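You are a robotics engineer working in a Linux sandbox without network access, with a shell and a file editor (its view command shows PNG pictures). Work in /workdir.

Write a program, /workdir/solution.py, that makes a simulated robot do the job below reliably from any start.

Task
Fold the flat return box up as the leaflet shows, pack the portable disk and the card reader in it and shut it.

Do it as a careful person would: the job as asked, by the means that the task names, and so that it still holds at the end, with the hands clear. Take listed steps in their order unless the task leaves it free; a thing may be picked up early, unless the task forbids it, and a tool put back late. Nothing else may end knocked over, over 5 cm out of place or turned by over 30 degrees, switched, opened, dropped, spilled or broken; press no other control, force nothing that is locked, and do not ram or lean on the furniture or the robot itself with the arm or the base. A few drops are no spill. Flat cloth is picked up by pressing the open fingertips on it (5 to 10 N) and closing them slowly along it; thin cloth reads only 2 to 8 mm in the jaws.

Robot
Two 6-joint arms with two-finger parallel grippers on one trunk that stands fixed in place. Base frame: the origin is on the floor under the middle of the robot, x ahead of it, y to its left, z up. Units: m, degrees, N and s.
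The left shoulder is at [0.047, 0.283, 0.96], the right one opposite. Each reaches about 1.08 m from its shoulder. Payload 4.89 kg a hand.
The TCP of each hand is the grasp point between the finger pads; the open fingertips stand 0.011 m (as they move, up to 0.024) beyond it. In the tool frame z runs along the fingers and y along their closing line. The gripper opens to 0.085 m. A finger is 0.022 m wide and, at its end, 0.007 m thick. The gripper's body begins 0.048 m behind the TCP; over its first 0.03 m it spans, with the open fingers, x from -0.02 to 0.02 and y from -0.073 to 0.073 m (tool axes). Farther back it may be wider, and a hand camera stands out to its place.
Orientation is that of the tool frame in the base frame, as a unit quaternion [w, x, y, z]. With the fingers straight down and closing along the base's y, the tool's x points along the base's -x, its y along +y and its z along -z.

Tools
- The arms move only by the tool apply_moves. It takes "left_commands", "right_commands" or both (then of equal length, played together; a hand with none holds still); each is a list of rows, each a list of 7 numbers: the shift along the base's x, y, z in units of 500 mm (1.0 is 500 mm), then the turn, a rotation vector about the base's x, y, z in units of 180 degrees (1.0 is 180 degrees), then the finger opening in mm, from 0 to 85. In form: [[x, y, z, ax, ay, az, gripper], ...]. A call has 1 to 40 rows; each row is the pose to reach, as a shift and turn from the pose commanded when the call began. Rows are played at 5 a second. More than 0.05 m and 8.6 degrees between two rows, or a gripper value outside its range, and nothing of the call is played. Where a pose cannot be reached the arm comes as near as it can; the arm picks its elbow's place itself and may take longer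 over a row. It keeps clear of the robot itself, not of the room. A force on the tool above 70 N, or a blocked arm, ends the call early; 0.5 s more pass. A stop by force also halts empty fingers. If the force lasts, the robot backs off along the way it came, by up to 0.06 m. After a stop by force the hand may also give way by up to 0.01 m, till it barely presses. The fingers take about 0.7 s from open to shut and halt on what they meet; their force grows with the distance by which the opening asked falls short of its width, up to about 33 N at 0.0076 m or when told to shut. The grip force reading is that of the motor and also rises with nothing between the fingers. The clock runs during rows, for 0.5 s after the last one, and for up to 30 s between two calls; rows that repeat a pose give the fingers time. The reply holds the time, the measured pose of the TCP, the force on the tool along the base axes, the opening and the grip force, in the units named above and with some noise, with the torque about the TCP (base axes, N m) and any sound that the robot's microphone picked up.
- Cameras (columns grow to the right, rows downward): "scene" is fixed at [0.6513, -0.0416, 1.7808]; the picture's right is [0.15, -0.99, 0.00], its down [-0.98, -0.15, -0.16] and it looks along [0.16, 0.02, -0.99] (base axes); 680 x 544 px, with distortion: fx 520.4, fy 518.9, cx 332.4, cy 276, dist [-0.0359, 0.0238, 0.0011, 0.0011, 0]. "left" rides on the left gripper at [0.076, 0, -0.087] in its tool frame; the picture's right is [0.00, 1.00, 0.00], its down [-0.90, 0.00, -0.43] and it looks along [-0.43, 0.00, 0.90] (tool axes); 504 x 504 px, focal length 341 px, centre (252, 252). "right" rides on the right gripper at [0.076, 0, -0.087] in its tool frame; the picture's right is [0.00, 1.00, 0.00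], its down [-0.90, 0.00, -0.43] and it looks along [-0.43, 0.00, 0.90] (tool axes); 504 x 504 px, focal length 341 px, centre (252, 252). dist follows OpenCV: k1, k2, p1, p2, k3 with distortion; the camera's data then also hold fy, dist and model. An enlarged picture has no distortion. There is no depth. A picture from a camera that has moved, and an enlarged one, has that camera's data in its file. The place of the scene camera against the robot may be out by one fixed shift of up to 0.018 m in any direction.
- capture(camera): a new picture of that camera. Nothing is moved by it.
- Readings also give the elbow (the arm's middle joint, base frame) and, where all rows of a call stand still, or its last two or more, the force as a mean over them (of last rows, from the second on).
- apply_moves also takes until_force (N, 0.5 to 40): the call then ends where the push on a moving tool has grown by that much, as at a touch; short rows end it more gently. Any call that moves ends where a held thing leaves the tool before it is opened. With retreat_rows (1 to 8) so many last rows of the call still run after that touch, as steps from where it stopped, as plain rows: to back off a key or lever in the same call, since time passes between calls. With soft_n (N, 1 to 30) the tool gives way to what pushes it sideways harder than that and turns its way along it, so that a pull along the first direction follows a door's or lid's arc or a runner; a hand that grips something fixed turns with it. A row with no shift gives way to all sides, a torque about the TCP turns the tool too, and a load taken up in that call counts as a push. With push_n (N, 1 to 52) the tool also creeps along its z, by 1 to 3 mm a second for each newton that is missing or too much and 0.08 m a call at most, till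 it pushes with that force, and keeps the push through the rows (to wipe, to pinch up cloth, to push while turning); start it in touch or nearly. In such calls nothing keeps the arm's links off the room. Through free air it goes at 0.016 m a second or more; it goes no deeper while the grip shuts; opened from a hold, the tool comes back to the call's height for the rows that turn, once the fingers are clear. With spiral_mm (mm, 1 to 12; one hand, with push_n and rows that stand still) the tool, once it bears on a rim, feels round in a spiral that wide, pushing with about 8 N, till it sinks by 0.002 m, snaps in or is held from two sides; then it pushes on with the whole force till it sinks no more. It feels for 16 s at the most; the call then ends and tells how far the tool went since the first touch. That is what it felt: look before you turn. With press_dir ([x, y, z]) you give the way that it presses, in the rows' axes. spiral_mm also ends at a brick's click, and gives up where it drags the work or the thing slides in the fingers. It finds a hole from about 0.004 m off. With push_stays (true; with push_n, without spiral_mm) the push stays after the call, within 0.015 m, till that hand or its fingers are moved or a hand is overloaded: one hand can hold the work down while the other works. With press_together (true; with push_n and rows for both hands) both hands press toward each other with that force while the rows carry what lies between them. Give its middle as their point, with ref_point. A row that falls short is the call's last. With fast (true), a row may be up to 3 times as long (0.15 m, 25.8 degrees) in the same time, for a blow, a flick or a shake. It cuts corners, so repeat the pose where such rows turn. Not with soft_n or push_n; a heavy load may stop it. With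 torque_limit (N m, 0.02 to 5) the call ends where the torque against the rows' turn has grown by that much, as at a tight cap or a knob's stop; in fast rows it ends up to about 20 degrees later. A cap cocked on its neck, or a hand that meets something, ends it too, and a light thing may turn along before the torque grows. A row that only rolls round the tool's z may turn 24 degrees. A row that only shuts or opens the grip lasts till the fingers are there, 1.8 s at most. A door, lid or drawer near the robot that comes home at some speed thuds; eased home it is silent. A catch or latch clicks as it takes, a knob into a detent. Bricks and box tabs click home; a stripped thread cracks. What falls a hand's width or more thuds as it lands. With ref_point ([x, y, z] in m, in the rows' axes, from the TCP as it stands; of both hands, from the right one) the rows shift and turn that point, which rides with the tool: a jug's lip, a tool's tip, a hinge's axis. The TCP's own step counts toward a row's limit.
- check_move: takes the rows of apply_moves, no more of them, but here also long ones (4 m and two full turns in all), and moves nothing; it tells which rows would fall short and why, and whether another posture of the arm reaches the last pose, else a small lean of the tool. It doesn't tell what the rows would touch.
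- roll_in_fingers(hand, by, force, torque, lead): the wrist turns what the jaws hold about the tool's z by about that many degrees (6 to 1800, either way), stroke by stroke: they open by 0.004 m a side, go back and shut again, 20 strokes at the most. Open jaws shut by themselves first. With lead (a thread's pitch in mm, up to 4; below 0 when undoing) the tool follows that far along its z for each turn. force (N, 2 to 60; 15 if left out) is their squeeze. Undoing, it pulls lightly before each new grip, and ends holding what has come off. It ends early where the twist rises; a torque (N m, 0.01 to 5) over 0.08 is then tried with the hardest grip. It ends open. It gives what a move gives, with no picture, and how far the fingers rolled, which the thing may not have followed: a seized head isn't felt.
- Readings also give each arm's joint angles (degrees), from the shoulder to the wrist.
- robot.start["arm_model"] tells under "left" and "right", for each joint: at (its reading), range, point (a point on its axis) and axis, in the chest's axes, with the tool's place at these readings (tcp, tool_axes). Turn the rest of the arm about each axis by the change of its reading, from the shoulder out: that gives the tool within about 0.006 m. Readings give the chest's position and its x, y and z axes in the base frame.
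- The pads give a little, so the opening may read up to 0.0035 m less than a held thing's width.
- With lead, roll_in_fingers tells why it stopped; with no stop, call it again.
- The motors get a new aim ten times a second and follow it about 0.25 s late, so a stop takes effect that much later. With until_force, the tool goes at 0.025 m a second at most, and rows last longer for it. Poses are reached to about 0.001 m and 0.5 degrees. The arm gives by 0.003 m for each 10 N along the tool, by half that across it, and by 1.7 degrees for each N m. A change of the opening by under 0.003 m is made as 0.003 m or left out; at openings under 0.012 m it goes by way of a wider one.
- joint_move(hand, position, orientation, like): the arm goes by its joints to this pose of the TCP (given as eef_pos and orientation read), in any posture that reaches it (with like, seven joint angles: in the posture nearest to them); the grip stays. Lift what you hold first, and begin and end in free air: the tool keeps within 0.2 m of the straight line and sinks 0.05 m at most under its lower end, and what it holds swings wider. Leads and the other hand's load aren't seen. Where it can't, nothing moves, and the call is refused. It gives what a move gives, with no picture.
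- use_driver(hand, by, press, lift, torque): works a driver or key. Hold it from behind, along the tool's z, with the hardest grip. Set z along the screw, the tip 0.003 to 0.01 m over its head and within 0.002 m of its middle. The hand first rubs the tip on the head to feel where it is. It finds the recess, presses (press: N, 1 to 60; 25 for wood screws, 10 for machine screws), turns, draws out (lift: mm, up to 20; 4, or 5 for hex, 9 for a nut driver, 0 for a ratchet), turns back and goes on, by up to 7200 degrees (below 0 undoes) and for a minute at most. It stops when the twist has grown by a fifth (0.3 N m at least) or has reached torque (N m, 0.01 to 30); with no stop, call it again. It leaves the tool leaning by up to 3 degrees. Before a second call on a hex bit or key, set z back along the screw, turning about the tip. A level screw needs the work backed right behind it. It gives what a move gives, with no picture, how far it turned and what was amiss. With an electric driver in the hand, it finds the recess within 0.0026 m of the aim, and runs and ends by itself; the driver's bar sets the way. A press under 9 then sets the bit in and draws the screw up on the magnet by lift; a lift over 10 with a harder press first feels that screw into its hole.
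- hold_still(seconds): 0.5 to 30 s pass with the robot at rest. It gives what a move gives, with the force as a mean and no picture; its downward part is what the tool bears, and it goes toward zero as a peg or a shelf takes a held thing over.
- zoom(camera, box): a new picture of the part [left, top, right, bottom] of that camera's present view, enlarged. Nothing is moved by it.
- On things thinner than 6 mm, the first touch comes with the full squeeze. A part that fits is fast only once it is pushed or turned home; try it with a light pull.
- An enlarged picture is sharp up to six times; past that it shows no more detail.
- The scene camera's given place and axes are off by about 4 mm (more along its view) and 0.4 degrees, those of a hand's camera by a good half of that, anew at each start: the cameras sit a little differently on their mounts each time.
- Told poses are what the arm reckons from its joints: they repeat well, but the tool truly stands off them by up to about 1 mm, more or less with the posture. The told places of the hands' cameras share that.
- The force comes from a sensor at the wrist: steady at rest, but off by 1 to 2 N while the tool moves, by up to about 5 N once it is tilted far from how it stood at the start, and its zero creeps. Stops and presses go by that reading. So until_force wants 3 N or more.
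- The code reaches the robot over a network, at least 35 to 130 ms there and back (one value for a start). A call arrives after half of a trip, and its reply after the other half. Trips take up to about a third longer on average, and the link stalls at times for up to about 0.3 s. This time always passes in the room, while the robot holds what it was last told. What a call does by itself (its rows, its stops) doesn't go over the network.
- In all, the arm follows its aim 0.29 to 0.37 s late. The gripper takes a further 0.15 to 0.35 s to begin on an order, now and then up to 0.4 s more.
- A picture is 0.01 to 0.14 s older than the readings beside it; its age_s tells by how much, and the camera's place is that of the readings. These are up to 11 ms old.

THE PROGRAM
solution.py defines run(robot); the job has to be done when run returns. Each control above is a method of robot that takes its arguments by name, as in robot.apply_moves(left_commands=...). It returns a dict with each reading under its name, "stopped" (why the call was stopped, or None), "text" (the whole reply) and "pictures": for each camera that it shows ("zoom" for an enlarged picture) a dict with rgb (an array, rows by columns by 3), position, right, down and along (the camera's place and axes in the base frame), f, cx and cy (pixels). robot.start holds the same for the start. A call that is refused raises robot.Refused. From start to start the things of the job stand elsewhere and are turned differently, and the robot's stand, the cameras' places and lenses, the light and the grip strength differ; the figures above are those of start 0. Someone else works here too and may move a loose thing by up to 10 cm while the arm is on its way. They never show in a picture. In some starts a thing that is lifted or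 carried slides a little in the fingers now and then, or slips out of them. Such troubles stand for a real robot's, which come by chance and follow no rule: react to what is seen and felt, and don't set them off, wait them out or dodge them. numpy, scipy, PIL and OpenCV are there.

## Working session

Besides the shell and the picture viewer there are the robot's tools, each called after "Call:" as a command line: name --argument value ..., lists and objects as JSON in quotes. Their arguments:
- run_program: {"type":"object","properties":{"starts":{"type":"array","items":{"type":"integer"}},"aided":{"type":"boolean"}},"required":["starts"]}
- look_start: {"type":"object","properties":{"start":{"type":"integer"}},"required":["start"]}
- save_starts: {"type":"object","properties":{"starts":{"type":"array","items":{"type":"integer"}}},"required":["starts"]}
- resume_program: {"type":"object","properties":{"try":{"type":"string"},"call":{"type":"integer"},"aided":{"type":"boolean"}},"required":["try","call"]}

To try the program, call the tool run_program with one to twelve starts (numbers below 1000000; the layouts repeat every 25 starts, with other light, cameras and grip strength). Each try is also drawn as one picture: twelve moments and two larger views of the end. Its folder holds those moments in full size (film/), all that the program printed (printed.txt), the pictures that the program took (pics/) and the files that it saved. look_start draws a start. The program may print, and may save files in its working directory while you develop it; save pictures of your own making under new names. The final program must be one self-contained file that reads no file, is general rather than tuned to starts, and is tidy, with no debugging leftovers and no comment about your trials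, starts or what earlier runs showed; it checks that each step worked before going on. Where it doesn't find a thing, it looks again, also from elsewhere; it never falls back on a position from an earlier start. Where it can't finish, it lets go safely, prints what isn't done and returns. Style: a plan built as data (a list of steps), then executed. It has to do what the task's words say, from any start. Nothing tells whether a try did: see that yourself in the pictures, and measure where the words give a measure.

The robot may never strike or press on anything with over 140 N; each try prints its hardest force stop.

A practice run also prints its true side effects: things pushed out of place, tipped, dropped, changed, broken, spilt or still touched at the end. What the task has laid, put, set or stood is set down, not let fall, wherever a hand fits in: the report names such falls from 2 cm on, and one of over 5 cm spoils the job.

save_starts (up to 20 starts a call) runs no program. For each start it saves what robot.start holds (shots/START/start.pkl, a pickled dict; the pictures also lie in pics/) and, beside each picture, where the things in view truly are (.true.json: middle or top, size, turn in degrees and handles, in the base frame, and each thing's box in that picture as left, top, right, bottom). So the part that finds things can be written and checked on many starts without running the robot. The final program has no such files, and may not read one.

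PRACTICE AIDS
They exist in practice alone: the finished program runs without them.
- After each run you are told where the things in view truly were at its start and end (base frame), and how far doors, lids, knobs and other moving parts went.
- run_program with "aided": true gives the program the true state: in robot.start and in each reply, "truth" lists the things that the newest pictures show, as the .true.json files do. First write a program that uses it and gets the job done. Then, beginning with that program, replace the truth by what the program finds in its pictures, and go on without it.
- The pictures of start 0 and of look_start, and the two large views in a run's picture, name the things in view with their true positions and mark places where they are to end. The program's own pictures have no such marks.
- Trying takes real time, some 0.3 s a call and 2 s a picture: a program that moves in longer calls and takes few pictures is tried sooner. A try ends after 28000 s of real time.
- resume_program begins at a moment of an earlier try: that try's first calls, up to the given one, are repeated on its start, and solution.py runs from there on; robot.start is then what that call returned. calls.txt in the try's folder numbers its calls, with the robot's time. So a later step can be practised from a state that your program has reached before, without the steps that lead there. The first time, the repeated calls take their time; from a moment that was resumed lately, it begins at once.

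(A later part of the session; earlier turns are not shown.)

Call:
run_program --starts '[29,50,41,48,30,31]' --aided true

```text
start 29: the program ran to its end; ended at 784 s after 302 calls; force stops 0; side effects: none; picture: runs/056_start29/film.png
truly, at the start (base frame, m): flat return box middle [0.823, 0.153, 0.741], turned 41.0 degrees; portable disk middle [0.842, -0.132, 0.748], turned -28.0 degrees; flat return box inside top [0.822, 0.154, 0.743], turned 41.0 degrees; card reader middle [1.021, -0.198, 0.748], turned -165.0 degrees; flat return box left lid wing middle [0.608, 0.237, 0.741], turned to 0.0 degrees (shut 90.0, open 0.0); flat return box left back ear middle [0.667, 0.153, 0.741], turned to 0.0 degrees (shut 90.0, open 0.0); flat return box lid middle [0.691, 0.305, 0.741], turned to -0.0 degrees (shut 90.0, open 0.0); flat return box left side middle [0.734, 0.075, 0.741], turned to 0.0 degrees (shut 90.0, open 0.0); flat return box lid flap middle [0.63, 0.375, 0.741], turned to 0.0 degrees (shut 90.0, open 0.0); flat return box back wall middle [0.755, 0.231, 0.741], turned to -0.0 degrees (shut 90.0, open 0.0); flat return box left front ear middle [0.801, -0.002, 0.741], turned to -0.0 degrees (shut 90.0, open 0.0)
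truly, at the end (base frame, m): flat return box middle [0.768, 0.122, 0.741], turned 0.0 degrees; portable disk middle [0.815, 0.118, 0.751], turned -84.0 degrees; flat return box inside top [0.768, 0.124, 0.743], turned 0.0 degrees; card reader middle [0.744, 0.124, 0.751], turned -90.0 degrees; laser pickup middle [0.728, 0.75, 0.745], turned -80.0 degrees; flat return box left back ear middle [0.706, 0.196, 0.768], turned to 89.5 degrees (shut 90.0, open 0.0); flat return box left front ear middle [0.706, 0.049, 0.768], turned to 89.6 degrees (shut 90.0, open 0.0); flat return box wall top middle [0.769, 0.049, 0.795], turned to 86.7 degrees (shut 90.0, open 0.0); flat return box back wall middle [0.768, 0.2, 0.768], turned to 88.1 degrees (shut 90.0, open 0.0); spindle platter middle [0.828, 0.73, 0.745], turned -90.0 degrees; flat return box front wall middle [0.769, 0.045, 0.768], turned to 89.5 degrees (shut 90.0, open 0.0); flat return box inner wall middle [0.769, 0.053, 0.769], turned to 92.5 degrees (shut 90.0, open 0.0); flat return box lid flap middle [0.769, 0.057, 0.772], turned to 88.0 degrees (shut 90.0, open 0.0)
truly, parts that move: flat return box left lid wing turns from 90 (shut) to 0 (open) degrees: 0 at the start, 0 to 165.9 on the way, 88 at the end; flat return box left back ear turns from 90 (shut) to 0 (open) degrees: 0 at the start, -78.9 to 90.1 on the way, 89.5 at the end; flat return box lid turns from 90 (shut) to 0 (open) degrees: -0 at the start, -0.2 to 91.9 on the way, 91.9 at the end; flat return box left side turns from 90 (shut) to 0 (open) degrees: 0 at the start, 0 to 161.5 on the way, 89.6 at the end; flat return box lid flap turns from 90 (shut) to 0 (open) degrees: 0 at the start, 0 to 127.9 on the way, 88 at the end; flat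 return box back wall turns from 90 (shut) to 0 (open) degrees: -0 at the start, -0.8 to 90.5 on the way, 88.1 at the end; flat return box left front ear turns from 90 (shut) to 0 (open) degrees: -0 at the start, -78.8 to 90.1 on the way, 89.6 at the end; flat return box right lid wing turns from 90 (shut) to 0 (open) degrees: 0 at the start, 0 to 167.2 on the way, 87.9 at the end
Could not pack the portable disk: the portable disk slipped out.
Done.

start 50: the program ran to its end; ended at 647 s after 263 calls; force stops 0; side effects: none; picture: runs/056_start50/film.png
truly, at the start (base frame, m): flat return box middle [0.817, 0.13, 0.741], turned -15.0 degrees; portable disk middle [0.735, -0.142, 0.748], turned -48.0 degrees; flat return box inside top [0.817, 0.131, 0.743], turned -15.0 degrees; card reader middle [0.958, -0.103, 0.748], turned 65.0 degrees; flat return box left back ear middle [0.728, 0.259, 0.741], turned to 0.0 degrees (shut 90.0, open 0.0); flat return box left side middle [0.702, 0.16, 0.741], turned to -0.0 degrees (shut 90.0, open 0.0); flat return box left lid wing middle [0.765, 0.355, 0.741], turned to 0.0 degrees (shut 90.0, open 0.0); flat return box inner wall middle [0.775, -0.028, 0.741], turned to -0.0 degrees (shut 90.0, open 0.0); flat return box wall top middle [0.783, 0.001, 0.741], turned to -0.0 degrees (shut 90.0, open 0.0); flat return box left front ear middle [0.676, 0.06, 0.741], turned to -0.0 degrees (shut 90.0, open 0.0); flat return box back wall middle [0.843, 0.229, 0.741], turned to -0.0 degrees (shut 90.0, open 0.0); flat return box lid middle [0.868, 0.324, 0.741], turned to 0.0 degrees (shut 90.0, open 0.0); flat return box front wall middle [0.79, 0.03, 0.741], turned to -0.0 degrees (shut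 90.0, open 0.0); flat return box right front ear middle [0.905, 0.0, 0.741], turned to -0.0 degrees (shut 90.0, open 0.0); flat return box lid flap middle [0.891, 0.415, 0.741], turned to 0.0 degrees (shut 90.0, open 0.0)
truly, at the end (base frame, m): flat return box middle [0.767, 0.124, 0.741], turned 0.0 degrees; portable disk middle [0.798, 0.121, 0.751], turned -89.0 degrees; flat return box inside top [0.767, 0.125, 0.743], turned 0.0 degrees; card reader middle [0.958, -0.103, 0.748], turned 65.0 degrees; flat return box wall top middle [0.766, 0.05, 0.795], turned to 86.7 degrees (shut 90.0, open 0.0); flat return box right side middle [0.859, 0.123, 0.768], turned to 89.0 degrees (shut 90.0, open 0.0); flat return box inner wall middle [0.766, 0.054, 0.769], turned to 92.6 degrees (shut 90.0, open 0.0); flat return box right back ear middle [0.83, 0.197, 0.768], turned to 88.2 degrees (shut 90.0, open 0.0); flat return box front wall middle [0.766, 0.047, 0.768], turned to 89.5 degrees (shut 90.0, open 0.0); flat return box right front ear middle [0.829, 0.05, 0.769], turned to 89.6 degrees (shut 90.0, open 0.0); flat return box left back ear middle [0.705, 0.198, 0.768], turned to 88.1 degrees (shut 90.0, open 0.0); flat return box left side middle [0.675, 0.124, 0.768], turned to 89.6 degrees (shut 90.0, open 0.0); flat return box left front ear middle [0.704, 0.051, 0.768], turned to 89.6 degrees (shut 90.0, open 0.0); flat return box back wall middle [0.767, 0.224, 0.753], turned to 26.3 degrees (shut 90.0, open 0.0); flat return box right lid wing middle [0.855, 0.305, 0.816], turned to 88.4 degrees (shut 90.0, open 0.0); flat return box lid middle [0.768, 0.312, 0.797], turned to -0.0 degrees (shut 90.0, open 0.0)
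truly, parts that move: flat return box left back ear turns from 90 (shut) to 0 (open) degrees: 0 at the start, -78.9 to 88.3 on the way, 88.1 at the end; flat return box left side turns from 90 (shut) to 0 (open) degrees: -0 at the start, -0 to 161.7 on the way, 89.6 at the end; flat return box left lid wing turns from 90 (shut) to 0 (open) degrees: 0 at the start, 0 to 166.1 on the way, 87 at the end; flat return box inner wall turns from 90 (shut) to 0 (open) degrees: -0 at the start, -0.2 to 125.6 on the way, 92.6 at the end; flat return box wall top turns from 90 (shut) to 0 (open) degrees: -0 at the start, -0 to 88.2 on the way, 86.7 at the end; flat return box left front ear turns from 90 (shut) to 0 (open) degrees: -0 at the start, -78.9 to 90.7 on the way, 89.6 at the end; flat return box back wall turns from 90 (shut) to 0 (open) degrees: -0 at the start, -0.9 to 36.2 on the way, 26.3 at the end; flat return box lid turns from 90 (shut) to 0 (open) degrees: 0 at the start, -0.2 to 1.6 on the way, -0 at the end
Could not lock the front wall: flub.
Could not pack the portable disk: the portable disk slipped out.
Could not pack the portable disk: the right hand did not get to its place.
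While backing off: the right hand did not get to its place.
Could not pack the portable disk: the right hand did not get to its place.
While backing off: the right hand did not get to its place.
Not done: pack the portable disk; make room beside the disk; pack the card reader; shut the box.

start 41: the program ran to its end; ended at 728 s after 278 calls; force stops 0; side effects: none; picture: runs/056_start41/film.png
truly, at the start (base frame, m): flat return box middle [0.812, 0.09, 0.741], turned 1.0 degrees; portable disk middle [0.843, -0.249, 0.748], turned -138.0 degrees; flat return box inside top [0.812, 0.091, 0.743], turned 1.0 degrees; card reader middle [1.024, -0.328, 0.748], turned -61.0 degrees; flat return box left back ear middle [0.692, 0.191, 0.741], turned to 0.0 degrees (shut 90.0, open 0.0); flat return box left lid wing middle [0.702, 0.293, 0.741], turned to 0.0 degrees (shut 90.0, open 0.0); flat return box left side middle [0.693, 0.088, 0.741], turned to 0.0 degrees (shut 90.0, open 0.0); flat return box back wall middle [0.81, 0.193, 0.741], turned to -0.0 degrees (shut 90.0, open 0.0); flat return box lid middle [0.809, 0.291, 0.741], turned to 0.0 degrees (shut 90.0, open 0.0); flat return box left front ear middle [0.695, -0.014, 0.741], turned to -0.0 degrees (shut 90.0, open 0.0); flat return box lid flap middle [0.808, 0.384, 0.741], turned to 0.0 degrees (shut 90.0, open 0.0); flat return box front wall middle [0.813, -0.014, 0.741], turned to -0.0 degrees (shut 90.0, open 0.0); flat return box right lid wing middle [0.916, 0.296, 0.741], turned to 0.0 degrees (shut 90.0, open 0.0); flat return box right back ear middle [0.928, 0.194, 0.741], turned to 0.0 degrees (shut 90.0, open 0.0); flat return box wall top middle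 [0.813, -0.043, 0.741], turned to -0.0 degrees (shut 90.0, open 0.0); flat return box right side middle [0.93, 0.091, 0.741], turned to 0.0 degrees (shut 90.0, open 0.0)
truly, at the end (base frame, m): flat return box middle [0.768, 0.124, 0.741], turned 0.0 degrees; portable disk middle [0.816, 0.127, 0.751], turned 96.0 degrees; flat return box inside top [0.768, 0.126, 0.743], turned 0.0 degrees; card reader middle [0.744, 0.128, 0.751], turned 90.0 degrees; laser pickup middle [0.728, 0.65, 0.745], turned -80.0 degrees; spindle platter middle [0.828, 0.63, 0.745], turned -90.0 degrees; flat return box left back ear middle [0.706, 0.197, 0.768], turned to 89.9 degrees (shut 90.0, open 0.0); flat return box left front ear middle [0.706, 0.051, 0.768], turned to 89.6 degrees (shut 90.0, open 0.0); flat return box wall top middle [0.768, 0.051, 0.795], turned to 86.6 degrees (shut 90.0, open 0.0); flat return box back wall middle [0.768, 0.201, 0.768], turned to 90.4 degrees (shut 90.0, open 0.0); flat return box front wall middle [0.768, 0.047, 0.768], turned to 89.5 degrees (shut 90.0, open 0.0); flat return box inner wall middle [0.768, 0.055, 0.769], turned to 92.6 degrees (shut 90.0, open 0.0); flat return box lid flap middle [0.768, 0.058, 0.772], turned to 90.7 degrees (shut 90.0, open 0.0)
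truly, parts that move: flat return box left back ear turns from 90 (shut) to 0 (open) degrees: 0 at the start, -78.8 to 90.1 on the way, 89.9 at the end; flat return box left lid wing turns from 90 (shut) to 0 (open) degrees: 0 at the start, 0 to 166.3 on the way, 88 at the end; flat return box left side turns from 90 (shut) to 0 (open) degrees: 0 at the start, 0 to 161.7 on the way, 89.7 at the end; flat return box back wall turns from 90 (shut) to 0 (open) degrees: -0 at the start, -1.1 to 90.5 on the way, 90.4 at the end; flat return box lid turns from 90 (shut) to 0 (open) degrees: 0 at the start, -0.2 to 89.6 on the way, 89.6 at the end; flat return box left front ear turns from 90 (shut) to 0 (open) degrees: -0 at the start, -78.9 to 90.1 on the way, 89.6 at the end; flat return box lid flap turns from 90 (shut) to 0 (open) degrees: 0 at the start, 0 to 130.3 on the way, 90.7 at the end; flat return box front wall turns from 90 (shut) to 0 (open) degrees: -0 at the start, -0 to 90.5 on the way, 89.5 at the end
Done.

start 48: the program ran to its end; ended at 905 s after 348 calls; force stops 0; side effects: none; picture: runs/056_start48/film.png
truly, at the start (base frame, m): flat return box middle [0.78, 0.157, 0.741], turned 17.0 degrees; portable disk middle [0.759, -0.179, 0.748], turned -176.0 degrees; flat return box inside top [0.779, 0.159, 0.743], turned 17.0 degrees; card reader middle [1.009, -0.125, 0.748], turned -66.0 degrees; flat return box left back ear middle [0.636, 0.22, 0.741], turned to 0.0 degrees (shut 90.0, open 0.0); flat return box left lid wing middle [0.616, 0.32, 0.741], turned to 0.0 degrees (shut 90.0, open 0.0); flat return box back wall middle [0.749, 0.256, 0.741], turned to -0.0 degrees (shut 90.0, open 0.0); flat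 return box lid middle [0.72, 0.349, 0.741], turned to 0.0 degrees (shut 90.0, open 0.0); flat return box left side middle [0.667, 0.122, 0.741], turned to 0.0 degrees (shut 90.0, open 0.0); flat return box lid flap middle [0.692, 0.438, 0.741], turned to 0.0 degrees (shut 90.0, open 0.0); flat return box right lid wing middle [0.821, 0.384, 0.741], turned to 0.0 degrees (shut 90.0, open 0.0); flat return box right back ear middle [0.862, 0.29, 0.741], turned to 0.0 degrees (shut 90.0, open 0.0); flat return box right side middle [0.892, 0.192, 0.741], turned to 0.0 degrees (shut 90.0, open 0.0); flat return box left front ear middle [0.698, 0.024, 0.741], turned to -0.0 degrees (shut 90.0, open 0.0); flat return box front wall middle [0.81, 0.058, 0.741], turned to -0.0 degrees (shut 90.0, open 0.0); flat return box wall top middle [0.819, 0.03, 0.741], turned to -0.0 degrees (shut 90.0, open 0.0)
truly, at the end (base frame, m): flat return box middle [0.738, 0.124, 0.741], turned 0.0 degrees; portable disk middle [0.787, 0.126, 0.751], turned 92.0 degrees; flat return box inside top [0.738, 0.126, 0.743], turned 0.0 degrees; card reader middle [1.099, -0.095, 0.748], turned -46.0 degrees; flat return box lid flap middle [0.737, 0.377, 0.849], turned to 63.0 degrees (shut 90.0, open 0.0); flat return box left lid wing middle [0.649, 0.307, 0.816], turned to 86.4 degrees (shut 90.0, open 0.0); flat return box lid middle [0.737, 0.313, 0.796], turned to -0.2 degrees (shut 90.0, open 0.0); laser pickup middle [0.678, 0.75, 0.745], turned -80.0 degrees; flat return box right lid wing middle [0.825, 0.307, 0.816], turned to 87.6 degrees (shut 90.0, open 0.0); flat return box left back ear middle [0.675, 0.198, 0.768], turned to 88.2 degrees (shut 90.0, open 0.0); flat return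 box left front ear middle [0.675, 0.05, 0.768], turned to 89.6 degrees (shut 90.0, open 0.0); spindle platter middle [0.778, 0.73, 0.745], turned -90.0 degrees; flat return box back wall middle [0.737, 0.225, 0.753], turned to 26.1 degrees (shut 90.0, open 0.0); flat return box wall top middle [0.738, 0.051, 0.795], turned to 88.0 degrees (shut 90.0, open 0.0); flat return box front wall middle [0.738, 0.047, 0.768], turned to 89.5 degrees (shut 90.0, open 0.0); flat return box inner wall middle [0.738, 0.054, 0.769], turned to 91.3 degrees (shut 90.0, open 0.0)
truly, parts that move: flat return box left back ear turns from 90 (shut) to 0 (open) degrees: 0 at the start, -78.8 to 88.4 on the way, 88.2 at the end; flat return box left lid wing turns from 90 (shut) to 0 (open) degrees: 0 at the start, 0 to 164.9 on the way, 86.4 at the end; flat return box back wall turns from 90 (shut) to 0 (open) degrees: -0 at the start, -1.1 to 36.3 on the way, 26.1 at the end; flat return box lid turns from 90 (shut) to 0 (open) degrees: 0 at the start, -0.2 to 1.7 on the way, -0.2 at the end; flat return box left side turns from 90 (shut) to 0 (open) degrees: 0 at the start, 0 to 161.6 on the way, 89.7 at the end; flat return box lid flap turns from 90 (shut) to 0 (open) degrees: 0 at the start, 0 to 129.3 on the way, 63 at the end; flat return box right lid wing turns from 90 (shut) to 0 (open) degrees: 0 at the start, 0 to 167 on the way, 87.6 at the end; flat return box right back ear turns from 90 (shut) to 0 (open) degrees: 0 at the start, -78.9 to 88.4 on the way, 88.2 at the end
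Could not pack the portable disk: the portable disk slipped out.
Could not pack the portable disk: the portable disk is not in the box.
Could not pack the card reader: the card reader cannot be moved to a better place.
Could not pack the card reader: the card reader cannot be moved to a better place.
Could not pack the card reader: the card reader cannot be moved to a better place.
Not done: pack the card reader; shut the box.

start 30: the program ran to its end; ended at 616 s after 252 calls; force stops 0; side effects: none; picture: runs/056_start30/film.png
truly, at the start (base frame, m): flat return box middle [0.839, 0.11, 0.741], turned 26.0 degrees; portable disk middle [0.703, -0.127, 0.748], turned -49.0 degrees; flat return box inside top [0.838, 0.112, 0.743], turned 26.0 degrees; card reader middle [0.882, -0.159, 0.748], turned -65.0 degrees; flat return box left lid wing middle [0.653, 0.247, 0.741], turned to 0.0 degrees (shut 90.0, open 0.0); flat return box left back ear middle [0.688, 0.151, 0.741], turned to 0.0 degrees (shut 90.0, open 0.0); flat return box lid middle [0.751, 0.291, 0.741], turned to 0.0 degrees (shut 90.0, open 0.0); flat return box back wall middle [0.794, 0.203, 0.741], turned to -0.0 degrees (shut 90.0, open 0.0); flat return box lid flap middle [0.71, 0.375, 0.741], turned to 0.0 degrees (shut 90.0, open 0.0); flat return box left side middle [0.732, 0.058, 0.741], turned to -0.0 degrees (shut 90.0, open 0.0); flat return box right lid wing middle [0.846, 0.341, 0.741], turned to 0.0 degrees (shut 90.0, open 0.0); flat return box left front ear middle [0.777, -0.034, 0.741], turned to -0.0 degrees (shut 90.0, open 0.0); flat return box right back ear middle [0.9, 0.254, 0.741], turned to 0.0 degrees (shut 90.0, open 0.0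); flat return box front wall middle [0.884, 0.017, 0.741], turned to -0.0 degrees (shut 90.0, open 0.0); flat return box right side middle [0.945, 0.162, 0.741], turned to -0.0 degrees (shut 90.0, open 0.0); flat return box inner wall middle [0.91, -0.036, 0.741], turned to -0.0 degrees (shut 90.0, open 0.0)
truly, at the end (base frame, m): flat return box middle [0.741, 0.125, 0.741], turned 0.0 degrees; portable disk middle [0.775, 0.129, 0.751], turned -90.0 degrees; flat return box inside top [0.741, 0.127, 0.743], turned 0.0 degrees; card reader middle [0.882, -0.159, 0.748], turned -65.0 degrees; flat return box wall top middle [0.742, 0.051, 0.795], turned to 87.4 degrees (shut 90.0, open 0.0); flat return box right back ear middle [0.803, 0.199, 0.768], turned to 88.4 degrees (shut 90.0, open 0.0); flat return box right side middle [0.833, 0.125, 0.768], turned to 89.0 degrees (shut 90.0, open 0.0); flat return box inner wall middle [0.742, 0.055, 0.769], turned to 91.8 degrees (shut 90.0, open 0.0); flat return box left back ear middle [0.678, 0.199, 0.768], turned to 88.3 degrees (shut 90.0, open 0.0); flat return box right front ear middle [0.804, 0.052, 0.769], turned to 89.6 degrees (shut 90.0, open 0.0); flat return box front wall middle [0.742, 0.048, 0.768], turned to 89.5 degrees (shut 90.0, open 0.0); flat return box back wall middle [0.741, 0.226, 0.753], turned to 25.6 degrees (shut 90.0, open 0.0); flat return box left side middle [0.649, 0.124, 0.768], turned to 89.6 degrees (shut 90.0, open 0.0); flat return box right lid wing middle [0.828, 0.309, 0.815], turned to 87.8 degrees (shut 90.0, open 0.0); flat return box left front ear middle [0.679, 0.051, 0.768], turned to 89.6 degrees (shut 90.0, open 0.0); flat return box lid middle [0.74, 0.314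, 0.795], turned to -0.2 degrees (shut 90.0, open 0.0)
truly, parts that move: flat return box left lid wing turns from 90 (shut) to 0 (open) degrees: 0 at the start, 0 to 165.2 on the way, 86.5 at the end; flat return box left back ear turns from 90 (shut) to 0 (open) degrees: 0 at the start, -78.9 to 88.5 on the way, 88.3 at the end; flat return box lid turns from 90 (shut) to 0 (open) degrees: 0 at the start, -0.2 to 2.1 on the way, -0.2 at the end; flat return box back wall turns from 90 (shut) to 0 (open) degrees: -0 at the start, -1.1 to 34.9 on the way, 25.6 at the end; flat return box lid flap turns from 90 (shut) to 0 (open) degrees: 0 at the start, 0 to 129.1 on the way, 64.8 at the end; flat return box left side turns from 90 (shut) to 0 (open) degrees: -0 at the start, -0 to 161.5 on the way, 89.6 at the end; flat return box right lid wing turns from 90 (shut) to 0 (open) degrees: 0 at the start, 0 to 167.4 on the way, 87.8 at the end; flat return box left front ear turns from 90 (shut) to 0 (open) degrees: -0 at the start, -78.9 to 90.2 on the way, 89.6 at the end
Could not pack the portable disk: the portable disk slipped out.
Could not pack the portable disk: the right hand did not get to its place.
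While backing off: the right hand did not get to its place.
Could not pack the portable disk: the right hand did not get to its place.
While backing off: the right hand did not get to its place.
Not done: pack the portable disk; make room beside the disk; pack the card reader; shut the box.

start 31: the program ran to its end; ended at 598 s after 244 calls; force stops 0; side effects: none; picture: runs/056_start31/film.png
truly, at the start (base frame, m): flat return box middle [0.74, 0.161, 0.741], turned 12.0 degrees; portable disk middle [0.684, -0.104, 0.748], turned -57.0 degrees; flat return box inside top [0.74, 0.163, 0.743], turned 12.0 degrees; card reader middle [0.814, -0.102, 0.748], turned -121.0 degrees; flat return box lid middle [0.697, 0.357, 0.741], turned to -0.0 degrees (shut 90.0, open 0.0); flat return box back wall middle [0.718, 0.262, 0.741], turned to -0.0 degrees (shut 90.0, open 0.0); flat return box right lid wing middle [0.801, 0.384, 0.741], turned to 0.0 degrees (shut 90.0, open 0.0); flat return box left lid wing middle [0.591, 0.337, 0.741], turned to 0.0 degrees (shut 90.0, open 0.0); flat return box lid flap middle [0.676, 0.449, 0.741], turned to 0.0 degrees (shut 90.0, open 0.0); flat return box right back ear middle [0.833, 0.287, 0.741], turned to 0.0 degrees (shut 90.0, open 0.0); flat return box left back ear middle [0.603, 0.236, 0.741], turned to 0.0 degrees (shut 90.0, open 0.0); flat return box inner wall middle [0.775, 0.002, 0.741], turned to -0.0 degrees (shut 90.0, open 0.0); flat return box left front ear middle [0.647, 0.035, 0.741], turned to -0.0 degrees (shut 90.0, open 0.0); flat return box wall top middle [0.769, 0.031, 0.741], turned to -0.0 degrees (shut 90.0, open 0.0); flat return box right side middle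 [0.856, 0.187, 0.741], turned to -0.0 degrees (shut 90.0, open 0.0); flat return box left side middle [0.625, 0.135, 0.741], turned to 0.0 degrees (shut 90.0, open 0.0)
truly, at the end (base frame, m): flat return box middle [0.746, 0.127, 0.741], turned 0.0 degrees; portable disk middle [0.684, -0.104, 0.748], turned -57.0 degrees; flat return box inside top [0.746, 0.128, 0.743], turned 0.0 degrees; card reader middle [0.814, -0.102, 0.748], turned -121.0 degrees; flat return box lid flap middle [0.748, 0.381, 0.841], turned to 56.3 degrees (shut 90.0, open 0.0); flat return box left lid wing middle [0.659, 0.311, 0.802], turned to 87.4 degrees (shut 90.0, open 0.0); flat return box lid middle [0.747, 0.318, 0.783], turned to 24.4 degrees (shut 90.0, open 0.0); laser pickup middle [0.678, 0.75, 0.745], turned -80.0 degrees; flat return box right lid wing middle [0.835, 0.31, 0.802], turned to 87.3 degrees (shut 90.0, open 0.0); flat return box left back ear middle [0.684, 0.202, 0.768], turned to 87.6 degrees (shut 90.0, open 0.0); spindle platter middle [0.778, 0.73, 0.745], turned -90.0 degrees; flat return box back wall middle [0.747, 0.23, 0.744], turned to 5.7 degrees (shut 90.0, open 0.0); flat return box wall top middle [0.745, 0.053, 0.796], turned to 72.8 degrees (shut 90.0, open 0.0); flat return box front wall middle [0.745, 0.05, 0.768], turned to 89.8 degrees (shut 90.0, open 0.0); flat return box inner wall middle [0.745, 0.057, 0.77], turned to 106.1 degrees (shut 90.0, open 0.0); flat return box left side middle [0.654, 0.127, 0.768], turned to 89.6 degrees (shut 90.0, open 0.0)
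truly, parts that move: flat return box lid turns from 90 (shut) to 0 (open) degrees: -0 at the start, -0.2 to 24.5 on the way, 24.4 at the end; flat return box back wall turns from 90 (shut) to 0 (open) degrees: -0 at the start, -1.1 to 22.2 on the way, 5.7 at the end; flat return box right lid wing turns from 90 (shut) to 0 (open) degrees: 0 at the start, 0 to 166.1 on the way, 87.3 at the end; flat return box left lid wing turns from 90 (shut) to 0 (open) degrees: 0 at the start, 0 to 166.1 on the way, 87.4 at the end; flat return box lid flap turns from 90 (shut) to 0 (open) degrees: 0 at the start, 0 to 130.1 on the way, 56.3 at the end; flat return box right back ear turns from 90 (shut) to 0 (open) degrees: 0 at the start, -78.2 to 88.6 on the way, 79.5 at the end; flat return box left back ear turns from 90 (shut) to 0 (open) degrees: 0 at the start, -78.9 to 88.3 on the way, 87.6 at the end; flat return box inner wall turns from 90 (shut) to 0 (open) degrees: -0 at the start, -0.2 to 125.5 on the way, 106.1 at the end
Could not raise the lid: the lid did not stay raised.
Could not raise the lid: the flap is not between the fingers.
Could not raise the lid: the flap is not between the fingers.
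Not done: raise the lid; pack the portable disk; make room beside the disk; pack the card reader; shut the box.
```

```bash
cd /workdir && ls && wc -l src/*.py && cat src/c_robot.py
```

```text
build.py
chk.py
col.py
dev.py
dry.py
e1.py
geo0.py
gp.py
lg.py
lib0.py
mc.py
mc2.py
mont.py
ops.py
pics
reach.py
rect.py
rp.py
runs
shots
solution.py
src
src_046
src_053
start0
t1.py
t2.py
t3.py
t4.py
t5.py
tab.py
tab2.py
tk.py
top.py
top_.py
tr.py
tv.py
tv2.py
v
x1.py
x2.py
  152 src/a_model.py
  224 src/b_vision.py
  233 src/c_robot.py
  148 src/d_job.py
  383 src/e_fold.py
  322 src/g_pack.py
   46 src/z_plan.py
 1508 total

# ------------------------------------------------------------------------------------ the hands

TIP = 24.0
DOWN = np.diag([-1.0, 1.0, -1.0])
PAD = np.array([(x, y, 0) for x in (-11, 11) for y in (-6.5, 6.5)], float)
FINGER = np.array([(x, y, 0) for x in (-11, 11) for y in (0, 6.5)] + [(-7, 12, -6), (7, 12, -6)], float)
Pose = namedtuple('Pose', 'tip axes grip')


def posture(toward=0, tilt=0, roll=0):
    """Fingers down, rolled about the upright, with the wrist leaning toward a heading."""
    return turn(heading(toward + 90), tilt) @ turn(UP, roll) @ DOWN


def shortening(grip):
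    """How far the fingertips draw back as the jaws open."""
    return 54.6 - 55 * np.sqrt(1 - (grip / 110 - 0.12) ** 2)


def bulge(axes, way):
    """How far the shut fingers stand out from their tip along a direction."""
    return max((FINGER * (1, side, 1) @ axes.T @ way).max() for side in (1, -1))


def touching(point, normal, axes):
    """Where the tip is when the foremost corner of the shut pads lies on this point of a face."""
    corners = PAD @ axes.T
    depths = corners @ normal
    return point - corners[depths < depths.min() + 0.5].mean(0)


def moved(pose, shift):
    return pose._replace(tip=pose.tip + shift)


def raised(pose, by):
    return moved(pose, by * UP)


class Arm:
    """The chain of an arm's six moving joints, to tell beforehand what it reaches and nears."""

    JOINTS = [0, 1, 3, 4, 5, 6]

    def __init__(self, model, chest):
        self.rest = np.array(model['at'])[self.JOINTS]
        self.limits = np.array(model['range'])[self.JOINTS].T
        self.points = 1000 * (np.array(model['point'])[self.JOINTS] + chest)
        self.spins = np.array(model['axis'])[self.JOINTS]
        self.axes = np.array(model['tool_axes']).T
        self.tip = 1000 * (np.array(model['tcp']) + chest) + TIP * self.axes[:, 2]

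    def forward(self, joints):
        axes, shift, points, spins = np.eye(3), np.zeros(3), [], []
        for point, spin, angle in zip(self.points, self.spins, joints - self.rest):
            points.append(axes @ point + shift)
            spins.append(axes @ spin)
            axes = axes @ turn(spin, angle)
            shift = points[-1] - axes @ point
        return axes @ self.tip + shift, axes @ self.axes, np.array(points), np.array(spins)

    def roll_near(self, pose):
        """The roll of a pose, in the turn of the wrist that the joint's range allows."""
        lean = lean_of(pose.axes)
        roll = bearing((turn(lean, -1) @ pose.axes @ DOWN)[:, 0])
        facing = bearing(pose.tip - 266 * pose.axes[:, 2] - self.points[0])
        return facing + wrap(roll - facing)

    def solve(self, pose, joints=None):
        """The joint angles for a pose, with room to spare at each joint, or None."""
        if np.linalg.norm((pose.tip - 266 * pose.axes[:, 2] - self.points[0])[:2]) > 960:
            return None
        if joints is None:
            joints = self.rest.copy()
            facing = bearing(pose.tip - self.points[0])
            joints[0] += (facing - bearing(self.tip - self.points[0])) * self.spins[0][2]
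            joints[5] = (self.roll_near(pose) - facing) * self.spins[5][2]
        for _ in range(30):
            tip, axes, points, spins = self.forward(joints)
            miss = np.r_[pose.tip - tip, 5 * turn_of(pose.axes @ axes.T)]
            if np.linalg.norm(miss) < 0.5:
                return joints
            slopes = np.vstack([np.radians(np.cross(spins, tip - points).T), 5 * spins.T])
            step = slopes.T @ np.linalg.solve(slopes @ slopes.T + 0.01 * np.eye(6), miss)
            joints = np.clip(joints + step * min(1, 25 / np.abs(step).max()),
                             self.limits[0] + 6, self.limits[1] - 6)
        return None

    def balls(self, joints):
        """Middles and radii of balls that wrap the forearm, the wrist and the hand."""
        tip, axes, points, _ = self.forward(joints)

        def tool(*point):
            return tip + axes @ point

        rods = [(points[2], points[3], 45), (points[3], points[4], 50),
                (points[4], tool(0, 0, -266), 50), (tool(0, 0, -290), tool(0, 0, -130), 44),
                (tool(-45, 0, -120), tool(85, 0, -122), 20), (tool(0, -48, -90), tool(0, 48, -90), 20),
                (tool(0, 0, -12), tool(0, 0, -60), 16)]
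        return (np.vstack([np.linspace(a, b, 8) for a, b, _ in rods]),
                np.repeat([radius for _, _, radius in rods], 8))


def lean_of(axes):
    """The turn about a level axis that takes the fingers from straight down to where they point."""
    way = np.cross(-UP, axes[:, 2])
    size = np.linalg.norm(way)
    return way * np.degrees(np.arctan2(size, -axes[2, 2])) / max(size, 1e-9)


def room_between(balls, others):
    (middles, radii), (other_middles, other_radii) = balls, others
    return (np.linalg.norm(middles[:, None] - other_middles, axis=2) - radii[:, None] - other_radii).min()


class Hand:
    """Moves one hand through poses, and keeps what was last read and last commanded."""

    def __init__(self, job, name):
        self.job, self.name, self.other = job, name, None
        self.arm = Arm(job.reading['arm_model'][name], np.array(job.reading['chest position']))
        self.aim = Pose(self.tip, self.axes, min(self.gap, 85))
        self.pressing = False
        self.headroom = 0

    def read(self, key):
        return np.array(self.job.reading[f'{self.name}_{key}'])

    @property
    def axes(self):
        return Rotation.from_quat(np.roll(self.read('orientation'), -1)).as_matrix()

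    @property
    def tip(self):
        return 1000 * self.read('eef_pos') + TIP * self.axes[:, 2]

    @property
    def gap(self):
        return 1000 * float(self.read('finger_gap'))

    @property
    def holds(self):
        return self.gap > self.aim.grip + 1.5

    @property
    def force(self):
        return self.read('mean force' if f'{self.name}_mean force' in self.job.reading else 'contact_force')

    @property
    def joints(self):
        return self.read('joint angles')[Arm.JOINTS]

    def settle(self):
        """Counts the next move from where the hand really is."""
        self.aim = Pose(self.tip, self.axes, self.aim.grip)

    def rows(self, stops, step):
        """Short steps through the stops; the wrist rolls the way that its range allows."""
        rows, last = [], self.aim
        for stop in stops:
            start, end = (np.r_[pose.tip, lean_of(pose.axes), self.arm.roll_near(pose)] for pose in (last, stop))
            change = end - start
            count = max(np.linalg.norm(change[:3]) / step, np.linalg.norm(change[3:]) / 7.5, 1)
            for part in between(start, end, int(np.ceil(count - 1e-6))):
                rows.append(Pose(part[:3], turn(part[3:6], 1) @ posture(roll=part[6]), stop.grip))
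            last = stop
        return rows

    def keep_apart(self, rows):
        others, joints = self.other.arm.balls(self.other.joints), self.joints
        allowed = min(-5, room_between(self.arm.balls(joints), others) - 3)
        for row in rows[::-2][::-1]:
            found = self.arm.solve(row, joints)
            joints = joints if found is None else found
            require(room_between(self.arm.balls(joints), others) > allowed, 'the arms would meet')

    def go(self, *stops, step=40, rest=0, carrying=False, **options):
        """Moves through the stops and rests there for some rows; tells if a touch ended the move."""
        rows = self.rows(stops, step)
        self.keep_apart(rows)
        rows += rows[-1:] * rest
        self.pressing = 'push_stays' in options
        while rows:
            played, rows = rows[:40], rows[40:]
            tcp = self.aim.tip - TIP * self.aim.axes[:, 2]
            commands = [[*((row.tip - TIP * row.axes[:, 2] - tcp) / 500).tolist(),
                         *(turn_of(row.axes @ self.aim.axes.T) / 180).tolist(), float(row.grip)]
                        for row in played]
            stopped = self.job.call('apply_moves', **{f'{self.name}_commands': commands}, **options)['stopped']
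            self.aim = played[-1]
            if stopped or 'push_n' in options:
                self.settle()
            if stopped and 'as much as was asked' in stopped:
                return True
            if stopped:
                require('left the tool' in stopped and not carrying, f'the {self.name} hand was {stopped[:70]}')
                done = np.argmin([np.linalg.norm(row.tip - self.tip) for row in played])
                rows = (played[done + 1:] or played[-1:]) + rows
        return False

    def set_jaws(self, grip, rest=2):
        self.go(self.aim._replace(grip=grip), rest=rest)

    def ease_off(self, by=45):
        """Ends a press; the hand's aim lies deeper than the hand until it is clear."""
        self.settle()
        if self.pressing:
            self.go(raised(self.aim, by), rest=1)
            self.settle()

    def rise(self, height):
        """The pose straight above, at this height over the table if the hand is lower."""
        self.ease_off()
        return raised(self.aim, max(0, self.job.table + height - self.aim.tip[2]))

    def travel(self, goal, height=110, rest=1):
        """Goes up, across at a height over the table and down to the goal."""
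        height = max(height, self.headroom)
        start = self.rise(height)
        self.go(start, raised(goal, max(0, self.job.table + height - goal.tip[2])), goal, rest=rest)
        require(np.linalg.norm(self.tip - goal.tip) < 8, f'the {self.name} hand did not get to its place')

    def touch(self, depth, force=3, **options):
        """Sinks gently until it bears on something; tells whether it did within that depth."""
        self.settle()
        return self.go(raised(self.aim, -depth), step=1.5 if depth < 12 else 3, until_force=force, **options)

    def press(self, force):
        """Presses down, and keeps pressing while the other hand works."""
        self.go(self.aim, rest=12, push_n=force, push_stays=True, press_dir=[0, 0, -1])
        require(self.force[2] > 0.4 * force, f'the {self.name} hand found nothing to press on')
```

```bash
cd /workdir && cat src/a_model.py src/d_job.py
```

```text
"""Folds the flat return box, packs the portable disk and the card reader in it, and shuts it.

Lengths are in millimetres and angles in degrees.  The box's own frame has its origin under the
middle of the base, y toward the lid and z up.  A hand's place is that of its closed fingertips.
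"""
from collections import namedtuple
from itertools import product

import cv2
import numpy as np
from scipy.spatial.transform import Rotation

X, Y, UP = np.eye(3)


class Trouble(Exception):
    """A step did not have the effect that it should have had."""


def require(holds, trouble):
    if not holds:
        raise Trouble(trouble)


def vec(*parts):
    return np.array(parts, float)


def turn(axis, angle):
    return cv2.Rodrigues(np.radians(angle) * np.asarray(axis, float))[0]


def turn_of(matrix):
    """The rotation vector of a matrix, in degrees."""
    return np.degrees(Rotation.from_matrix(matrix).as_rotvec())


def heading(angle):
    return vec(np.cos(np.radians(angle)), np.sin(np.radians(angle)), 0)


def slope(angle):
    """A direction in the y-z plane, counted from the y axis upward."""
    return np.roll(heading(angle), 1)


def bearing(way):
    return np.degrees(np.arctan2(way[1], way[0]))


def wrap(angle, period=360):
    return (angle + period / 2) % period - period / 2


def between(start, end, count):
    """So many even steps from start to end, the start left out."""
    return np.linspace(start, end, count + 1)[1:]


# ---------------------------------------------------------------------------------- the things

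CARD = 3.0
RIM = 56.0
BEVEL = 2.5
Panel = namedtuple('Panel', 'parent hinge out outline')


def band(*rows):
    """The outline that has these half widths at these values of y."""
    return [(x, y) for x, y in rows] + [(-x, y) for x, y in rows[::-1]]


def blank_panels():
    """Each panel as it lies flat: its parent, a point of its crease, the way out, its outline."""
    panels = {
        'base': Panel(None, None, None, band((91.5, -76.5), (91.5, 76.5))),
        'front wall': Panel('base', (0, -76.5), -Y, band((92.5, -76.5), (92.5, -129.7))),
        'ridge': Panel('front wall', (0, -129.7), -Y, band((91, -129.7), (91, -136.3))),
        'inner wall': Panel('ridge', (0, -136.3), -Y, band((89, -136.3), (86, -188.2))),
        'back wall': Panel('base', (0, 76.5), Y, band((92, 76.5), (92, 129.4))),
        'lid': Panel('back wall', (0, 129.4), Y, band((88, 129.4), (88, 274))),
        'flap': Panel('lid', (0, 272.5), Y, band((82.5, 272.5), (71, 319))),
    }
    side = [(91.5, -74.3), (145, -74.3), (145, 74.3), (91.5, 74.3)]
    ear = [(95, 73.2), (143, 73.2), (143, 114), (133, 133), (95, 133)]
    wing = [(87, 136.5), (97, 139), (106, 144), (115, 154), (124, 168), (132.6, 186),
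            (132.6, 250), (87, 266)]
    for sx, name in ((-1, 'left'), (1, 'right')):
        panels[f'{name} side'] = Panel('base', (91.5 * sx, 0), sx * X, np.multiply(side, (sx, 1)))
        panels[f'{name} wing'] = Panel('lid', (87 * sx, 200), sx * X, np.multiply(wing, (sx, 1)))
        for sy, end in ((-1, 'front'), (1, 'back')):
            panels[f'{name} {end} ear'] = Panel(f'{name} side', (120 * sx, 73.2 * sy), sy * Y,
                                                np.multiply(ear, (sx, sy)))
    return panels


class Thing:
    """Convex plates joined by creases, lying at pose = (x, y, yaw) on a floor of some height."""

    def __init__(self, name, colour, panels, thickness):
        self.name, self.colour, self.panels, self.thickness = name, colour, panels, thickness
        self.pose = None
        self.floor = 0.0
        self.angles = {part: 0.0 for part, panel in panels.items() if panel.parent}
        self.flat = {part: np.array([(x, y, z) for z in (0, thickness) for x, y in panel.outline])
                     for part, panel in panels.items()}

    @property
    def axes(self):
        return turn(UP, self.pose[2])

    def at(self, *point):
        """A point of the thing's own frame in the base frame."""
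        return vec(*self.pose[:2], self.floor) + self.axes @ np.ravel(point)

    def local(self, points):
        return (points - self.at(0, 0, 0)) @ self.axes

    def plates(self, pose=None, floor=None, angles=()):
        """The corners of each plate in the base frame, for the present state or a varied one."""
        pose = self.pose if pose is None else pose
        angles = {**self.angles, **dict(angles)}
        frames = {None: (turn(UP, pose[2]), vec(*pose[:2], self.floor if floor is None else floor))}
        for part, panel in self.panels.items():
            axes, origin = frames[panel.parent]
            if angles.get(part):
                hinge = vec(*panel.hinge, CARD / 2)
                bent = axes @ turn((panel.out[1], -panel.out[0], 0), angles[part])
                axes, origin = bent, origin + (axes - bent) @ hinge
            frames[part] = axes, origin
        return {part: flat @ frames[part][0].T + frames[part][1] for part, flat in self.flat.items()}


class Item(Thing):
    """A block with its length along its own x; `place` is its foot in the box's frame, once packed."""

    def __init__(self, name, colour, length, width, height):
        outline = band((length / 2, -width / 2), (length / 2, width / 2))
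        super().__init__(name, colour, {'body': Panel(None, None, None, outline)}, height)
        self.flat['body'][:, 2] = np.clip(self.flat['body'][:, 2], BEVEL, height - BEVEL)
        self.half, self.width, self.place = vec(length, width) / 2, width, None

    def outline(self, shift=0):
        """Points all over the item's foot, in the base frame."""
        points = np.array(list(product(np.linspace(-1, 1, 5), (-1, 0, 1), [0]))) * (*self.half, 0)
        return points @ self.axes.T + self.at(0, 0, 0) + shift


def keeps_off(thing, half, points):
    """How far these points keep from a rectangle round the middle of a thing."""
    return (np.abs(thing.local(points)[..., :2]) - half).max(-1).min()



# -------------------------------------------------------------------------------------- the job

USUAL_TABLE = 740.0
FOLDING_Y, PACKING_Y = 225.0, 122.0
LOOK_HEIGHT = 190.0
RESTS = {'left': (560, 500), 'right': (560, -260)}
ALL_YAWS, HALF_YAWS = range(-180, 180, 6), range(-90, 90, 5)
# Which hand pins the box, where and how; and where the other hand looks from meanwhile.
Hold = namedtuple('Hold', 'hand spot axes eye height', defaults=[CARD])


class Job:
    """What is known of the room and the things, and the ways to learn more."""

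    def __init__(self, robot):
        self.robot, self.reading = robot, robot.start
        self.left, self.right = Hand(self, 'left'), Hand(self, 'right')
        self.left.other, self.right.other = self.right, self.left
        self.mounts = None
        self.box = Thing('box', 'card', blank_panels(), CARD)
        self.items = {item.name: item for item in (Item('portable disk', 'navy', 96, 52, 16),
                                                   Item('card reader', 'white', 80, 44, 17))}
        self.loose = set()
        self.corner = None
        self.work_pose = None
        self.clicks = 0

    @property
    def table(self):
        return self.box.floor

    def call(self, control, **arguments):
        self.reading = getattr(self.robot, control)(**arguments)
        self.clicks += str(self.reading.get('heard', '')).count('click')
        return self.reading

    def view(self, camera):
        return View(camera, self.robot.capture(camera=camera)['pictures'][camera], self.mounts)

    def pose(self, point, axes, grip=0):
        """A hand's pose, given in the box's frame."""
        return Pose(self.box.at(point), self.box.axes @ axes, grip)

    def park(self, hand):
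        place = vec(*RESTS[hand.name], self.table + 230)
        if np.linalg.norm(hand.tip - place) > 20:
            hand.travel(Pose(place, posture(), 0), 230, rest=0)

    def make_way(self, hand):
        """Takes a hand out to its own side of the box."""
        side = 1 if hand is self.left else -1
        place = vec(min(hand.tip[0], 680), np.clip(self.box.pose[1] + 300 * side, -260, 540),
                    self.table + max(LOOK_HEIGHT, hand.headroom))
        if hand.pressing or side * (hand.tip[1] - place[1]) < -10:
            hand.travel(Pose(place, posture(), 0), 150, rest=0)

    def view_from(self, hand, spot, height=LOOK_HEIGHT, roll=0):
        """A picture with the fingers above a spot, or as near to that as the arm gets."""
        shoulder = hand.arm.points[0][:2]
        way = spot[:2] - shoulder
        spot = shoulder + way * min(1, 850 / np.linalg.norm(way))
        hand.travel(Pose(vec(*spot, self.table + max(height, hand.headroom)), posture(roll=roll), 0), min(height, 170))
        return self.view(hand.name)

    def view_down(self, spot):
        """A picture by the right hand, which leans so that its camera looks straight down."""
        hand, axes = self.right, posture(-125, 25, -125)
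        shoulder = hand.arm.points[0][:2]
        way = spot[:2] + 60 * heading(-125)[:2] - shoulder
        spot = shoulder + way * min(1, 950 / np.linalg.norm(way))
        hand.travel(Pose(vec(spot[0], max(spot[1], self.corner[1]), self.table + 150), axes, 0), 130)
        return self.view(hand.name)

    def match_box(self, views, reach=10):
        """Fits the box's pose and loose creases to these views; a poor match changes nothing."""
        box = self.box
        before = box.pose, dict(box.angles)
        result = fit(views, box, [part for part in box.panels if not part.endswith('ear')], reach,
                     doubt=(reach, reach, reach / 3), hinges=sorted(self.loose))
        if result.share > 0.65 and (result.doubt < (2, 2, 0.7)).all():
            return True
        box.pose, box.angles = before
        return False

    def view_box(self, hand, eye):
        return [self.view_from(hand, self.box.at(*eye, 0))]

    def look(self, hand, eye):
        """Measures the box from above a point of it; searches for it if it is not there."""
        box = self.box
        for nearer in (1, 0.7, 0.4, 0):
            views = self.view_box(hand, np.multiply(eye, nearer))
            if self.match_box(views):
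                return views
            views.append(self.view('scene'))
            if self.match_box(views):
                return views
            if not self.match_box(views, 20):
                score, pose = max((search(view, box, box.pose[2] + np.arange(-48, 49, 4)) for view in views),
                                  key=lambda found: found[0])
                if score > 0.45:
                    box.pose = pose
                for hinge in [part for part in box.panels if part in self.loose]:
                    self.measure(views, hinge)
                self.match_box(views, 20)
        raise Trouble('the box is not to be seen')

    def measure(self, views, hinge, low=0, high=130):
        """The range of angles that a crease may have, going by the outline."""
        least, most = fitting_angles(views, self.box, hinge, np.arange(low, high, 2.0))
        self.box.angles[hinge] = np.clip(self.box.angles[hinge], least, most)
        return least, most

    def in_place(self, slack):
        return self.work_pose is None or (np.abs(wrap(self.box.pose - self.work_pose)) < (slack, slack, slack / 4)).all()

    def pin(self, hold):
        """One hand pins the box and the other measures it, for it may have been moved until then."""
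        hand = getattr(self, hold.hand)
        corner = -(PAD @ hold.axes.T)[:, 2].min()
        place = vec(*hold.spot, hold.height + corner)

        def pinned():
            return hand.pressing and np.linalg.norm(self.box.local(hand.tip) - place) < 9

        for _ in range(2):
            if not pinned():
                self.make_way(hand.other)
                hand.travel(self.pose(place + 3 * UP, hold.axes), 130, rest=0)
                hand.press(32)
            views = self.look(hand.other, hold.eye)
            require(self.in_place(24), 'the box has been moved')
            if pinned():
                return hand.other, views
        raise Trouble('the box is not where it was seen')

    def back_off(self):
        """Lets go of everything and takes both hands clear."""
        for hand in sorted((self.left, self.right), key=lambda hand: hand.pressing):
            try:
                hand.settle()
                if hand.holds:
                    hand.set_jaws(min(85, hand.gap + 16), rest=4)
                self.park(hand)
            except (Trouble, self.robot.Refused) as trouble:
                print(f'While backing off: {trouble}.')
```

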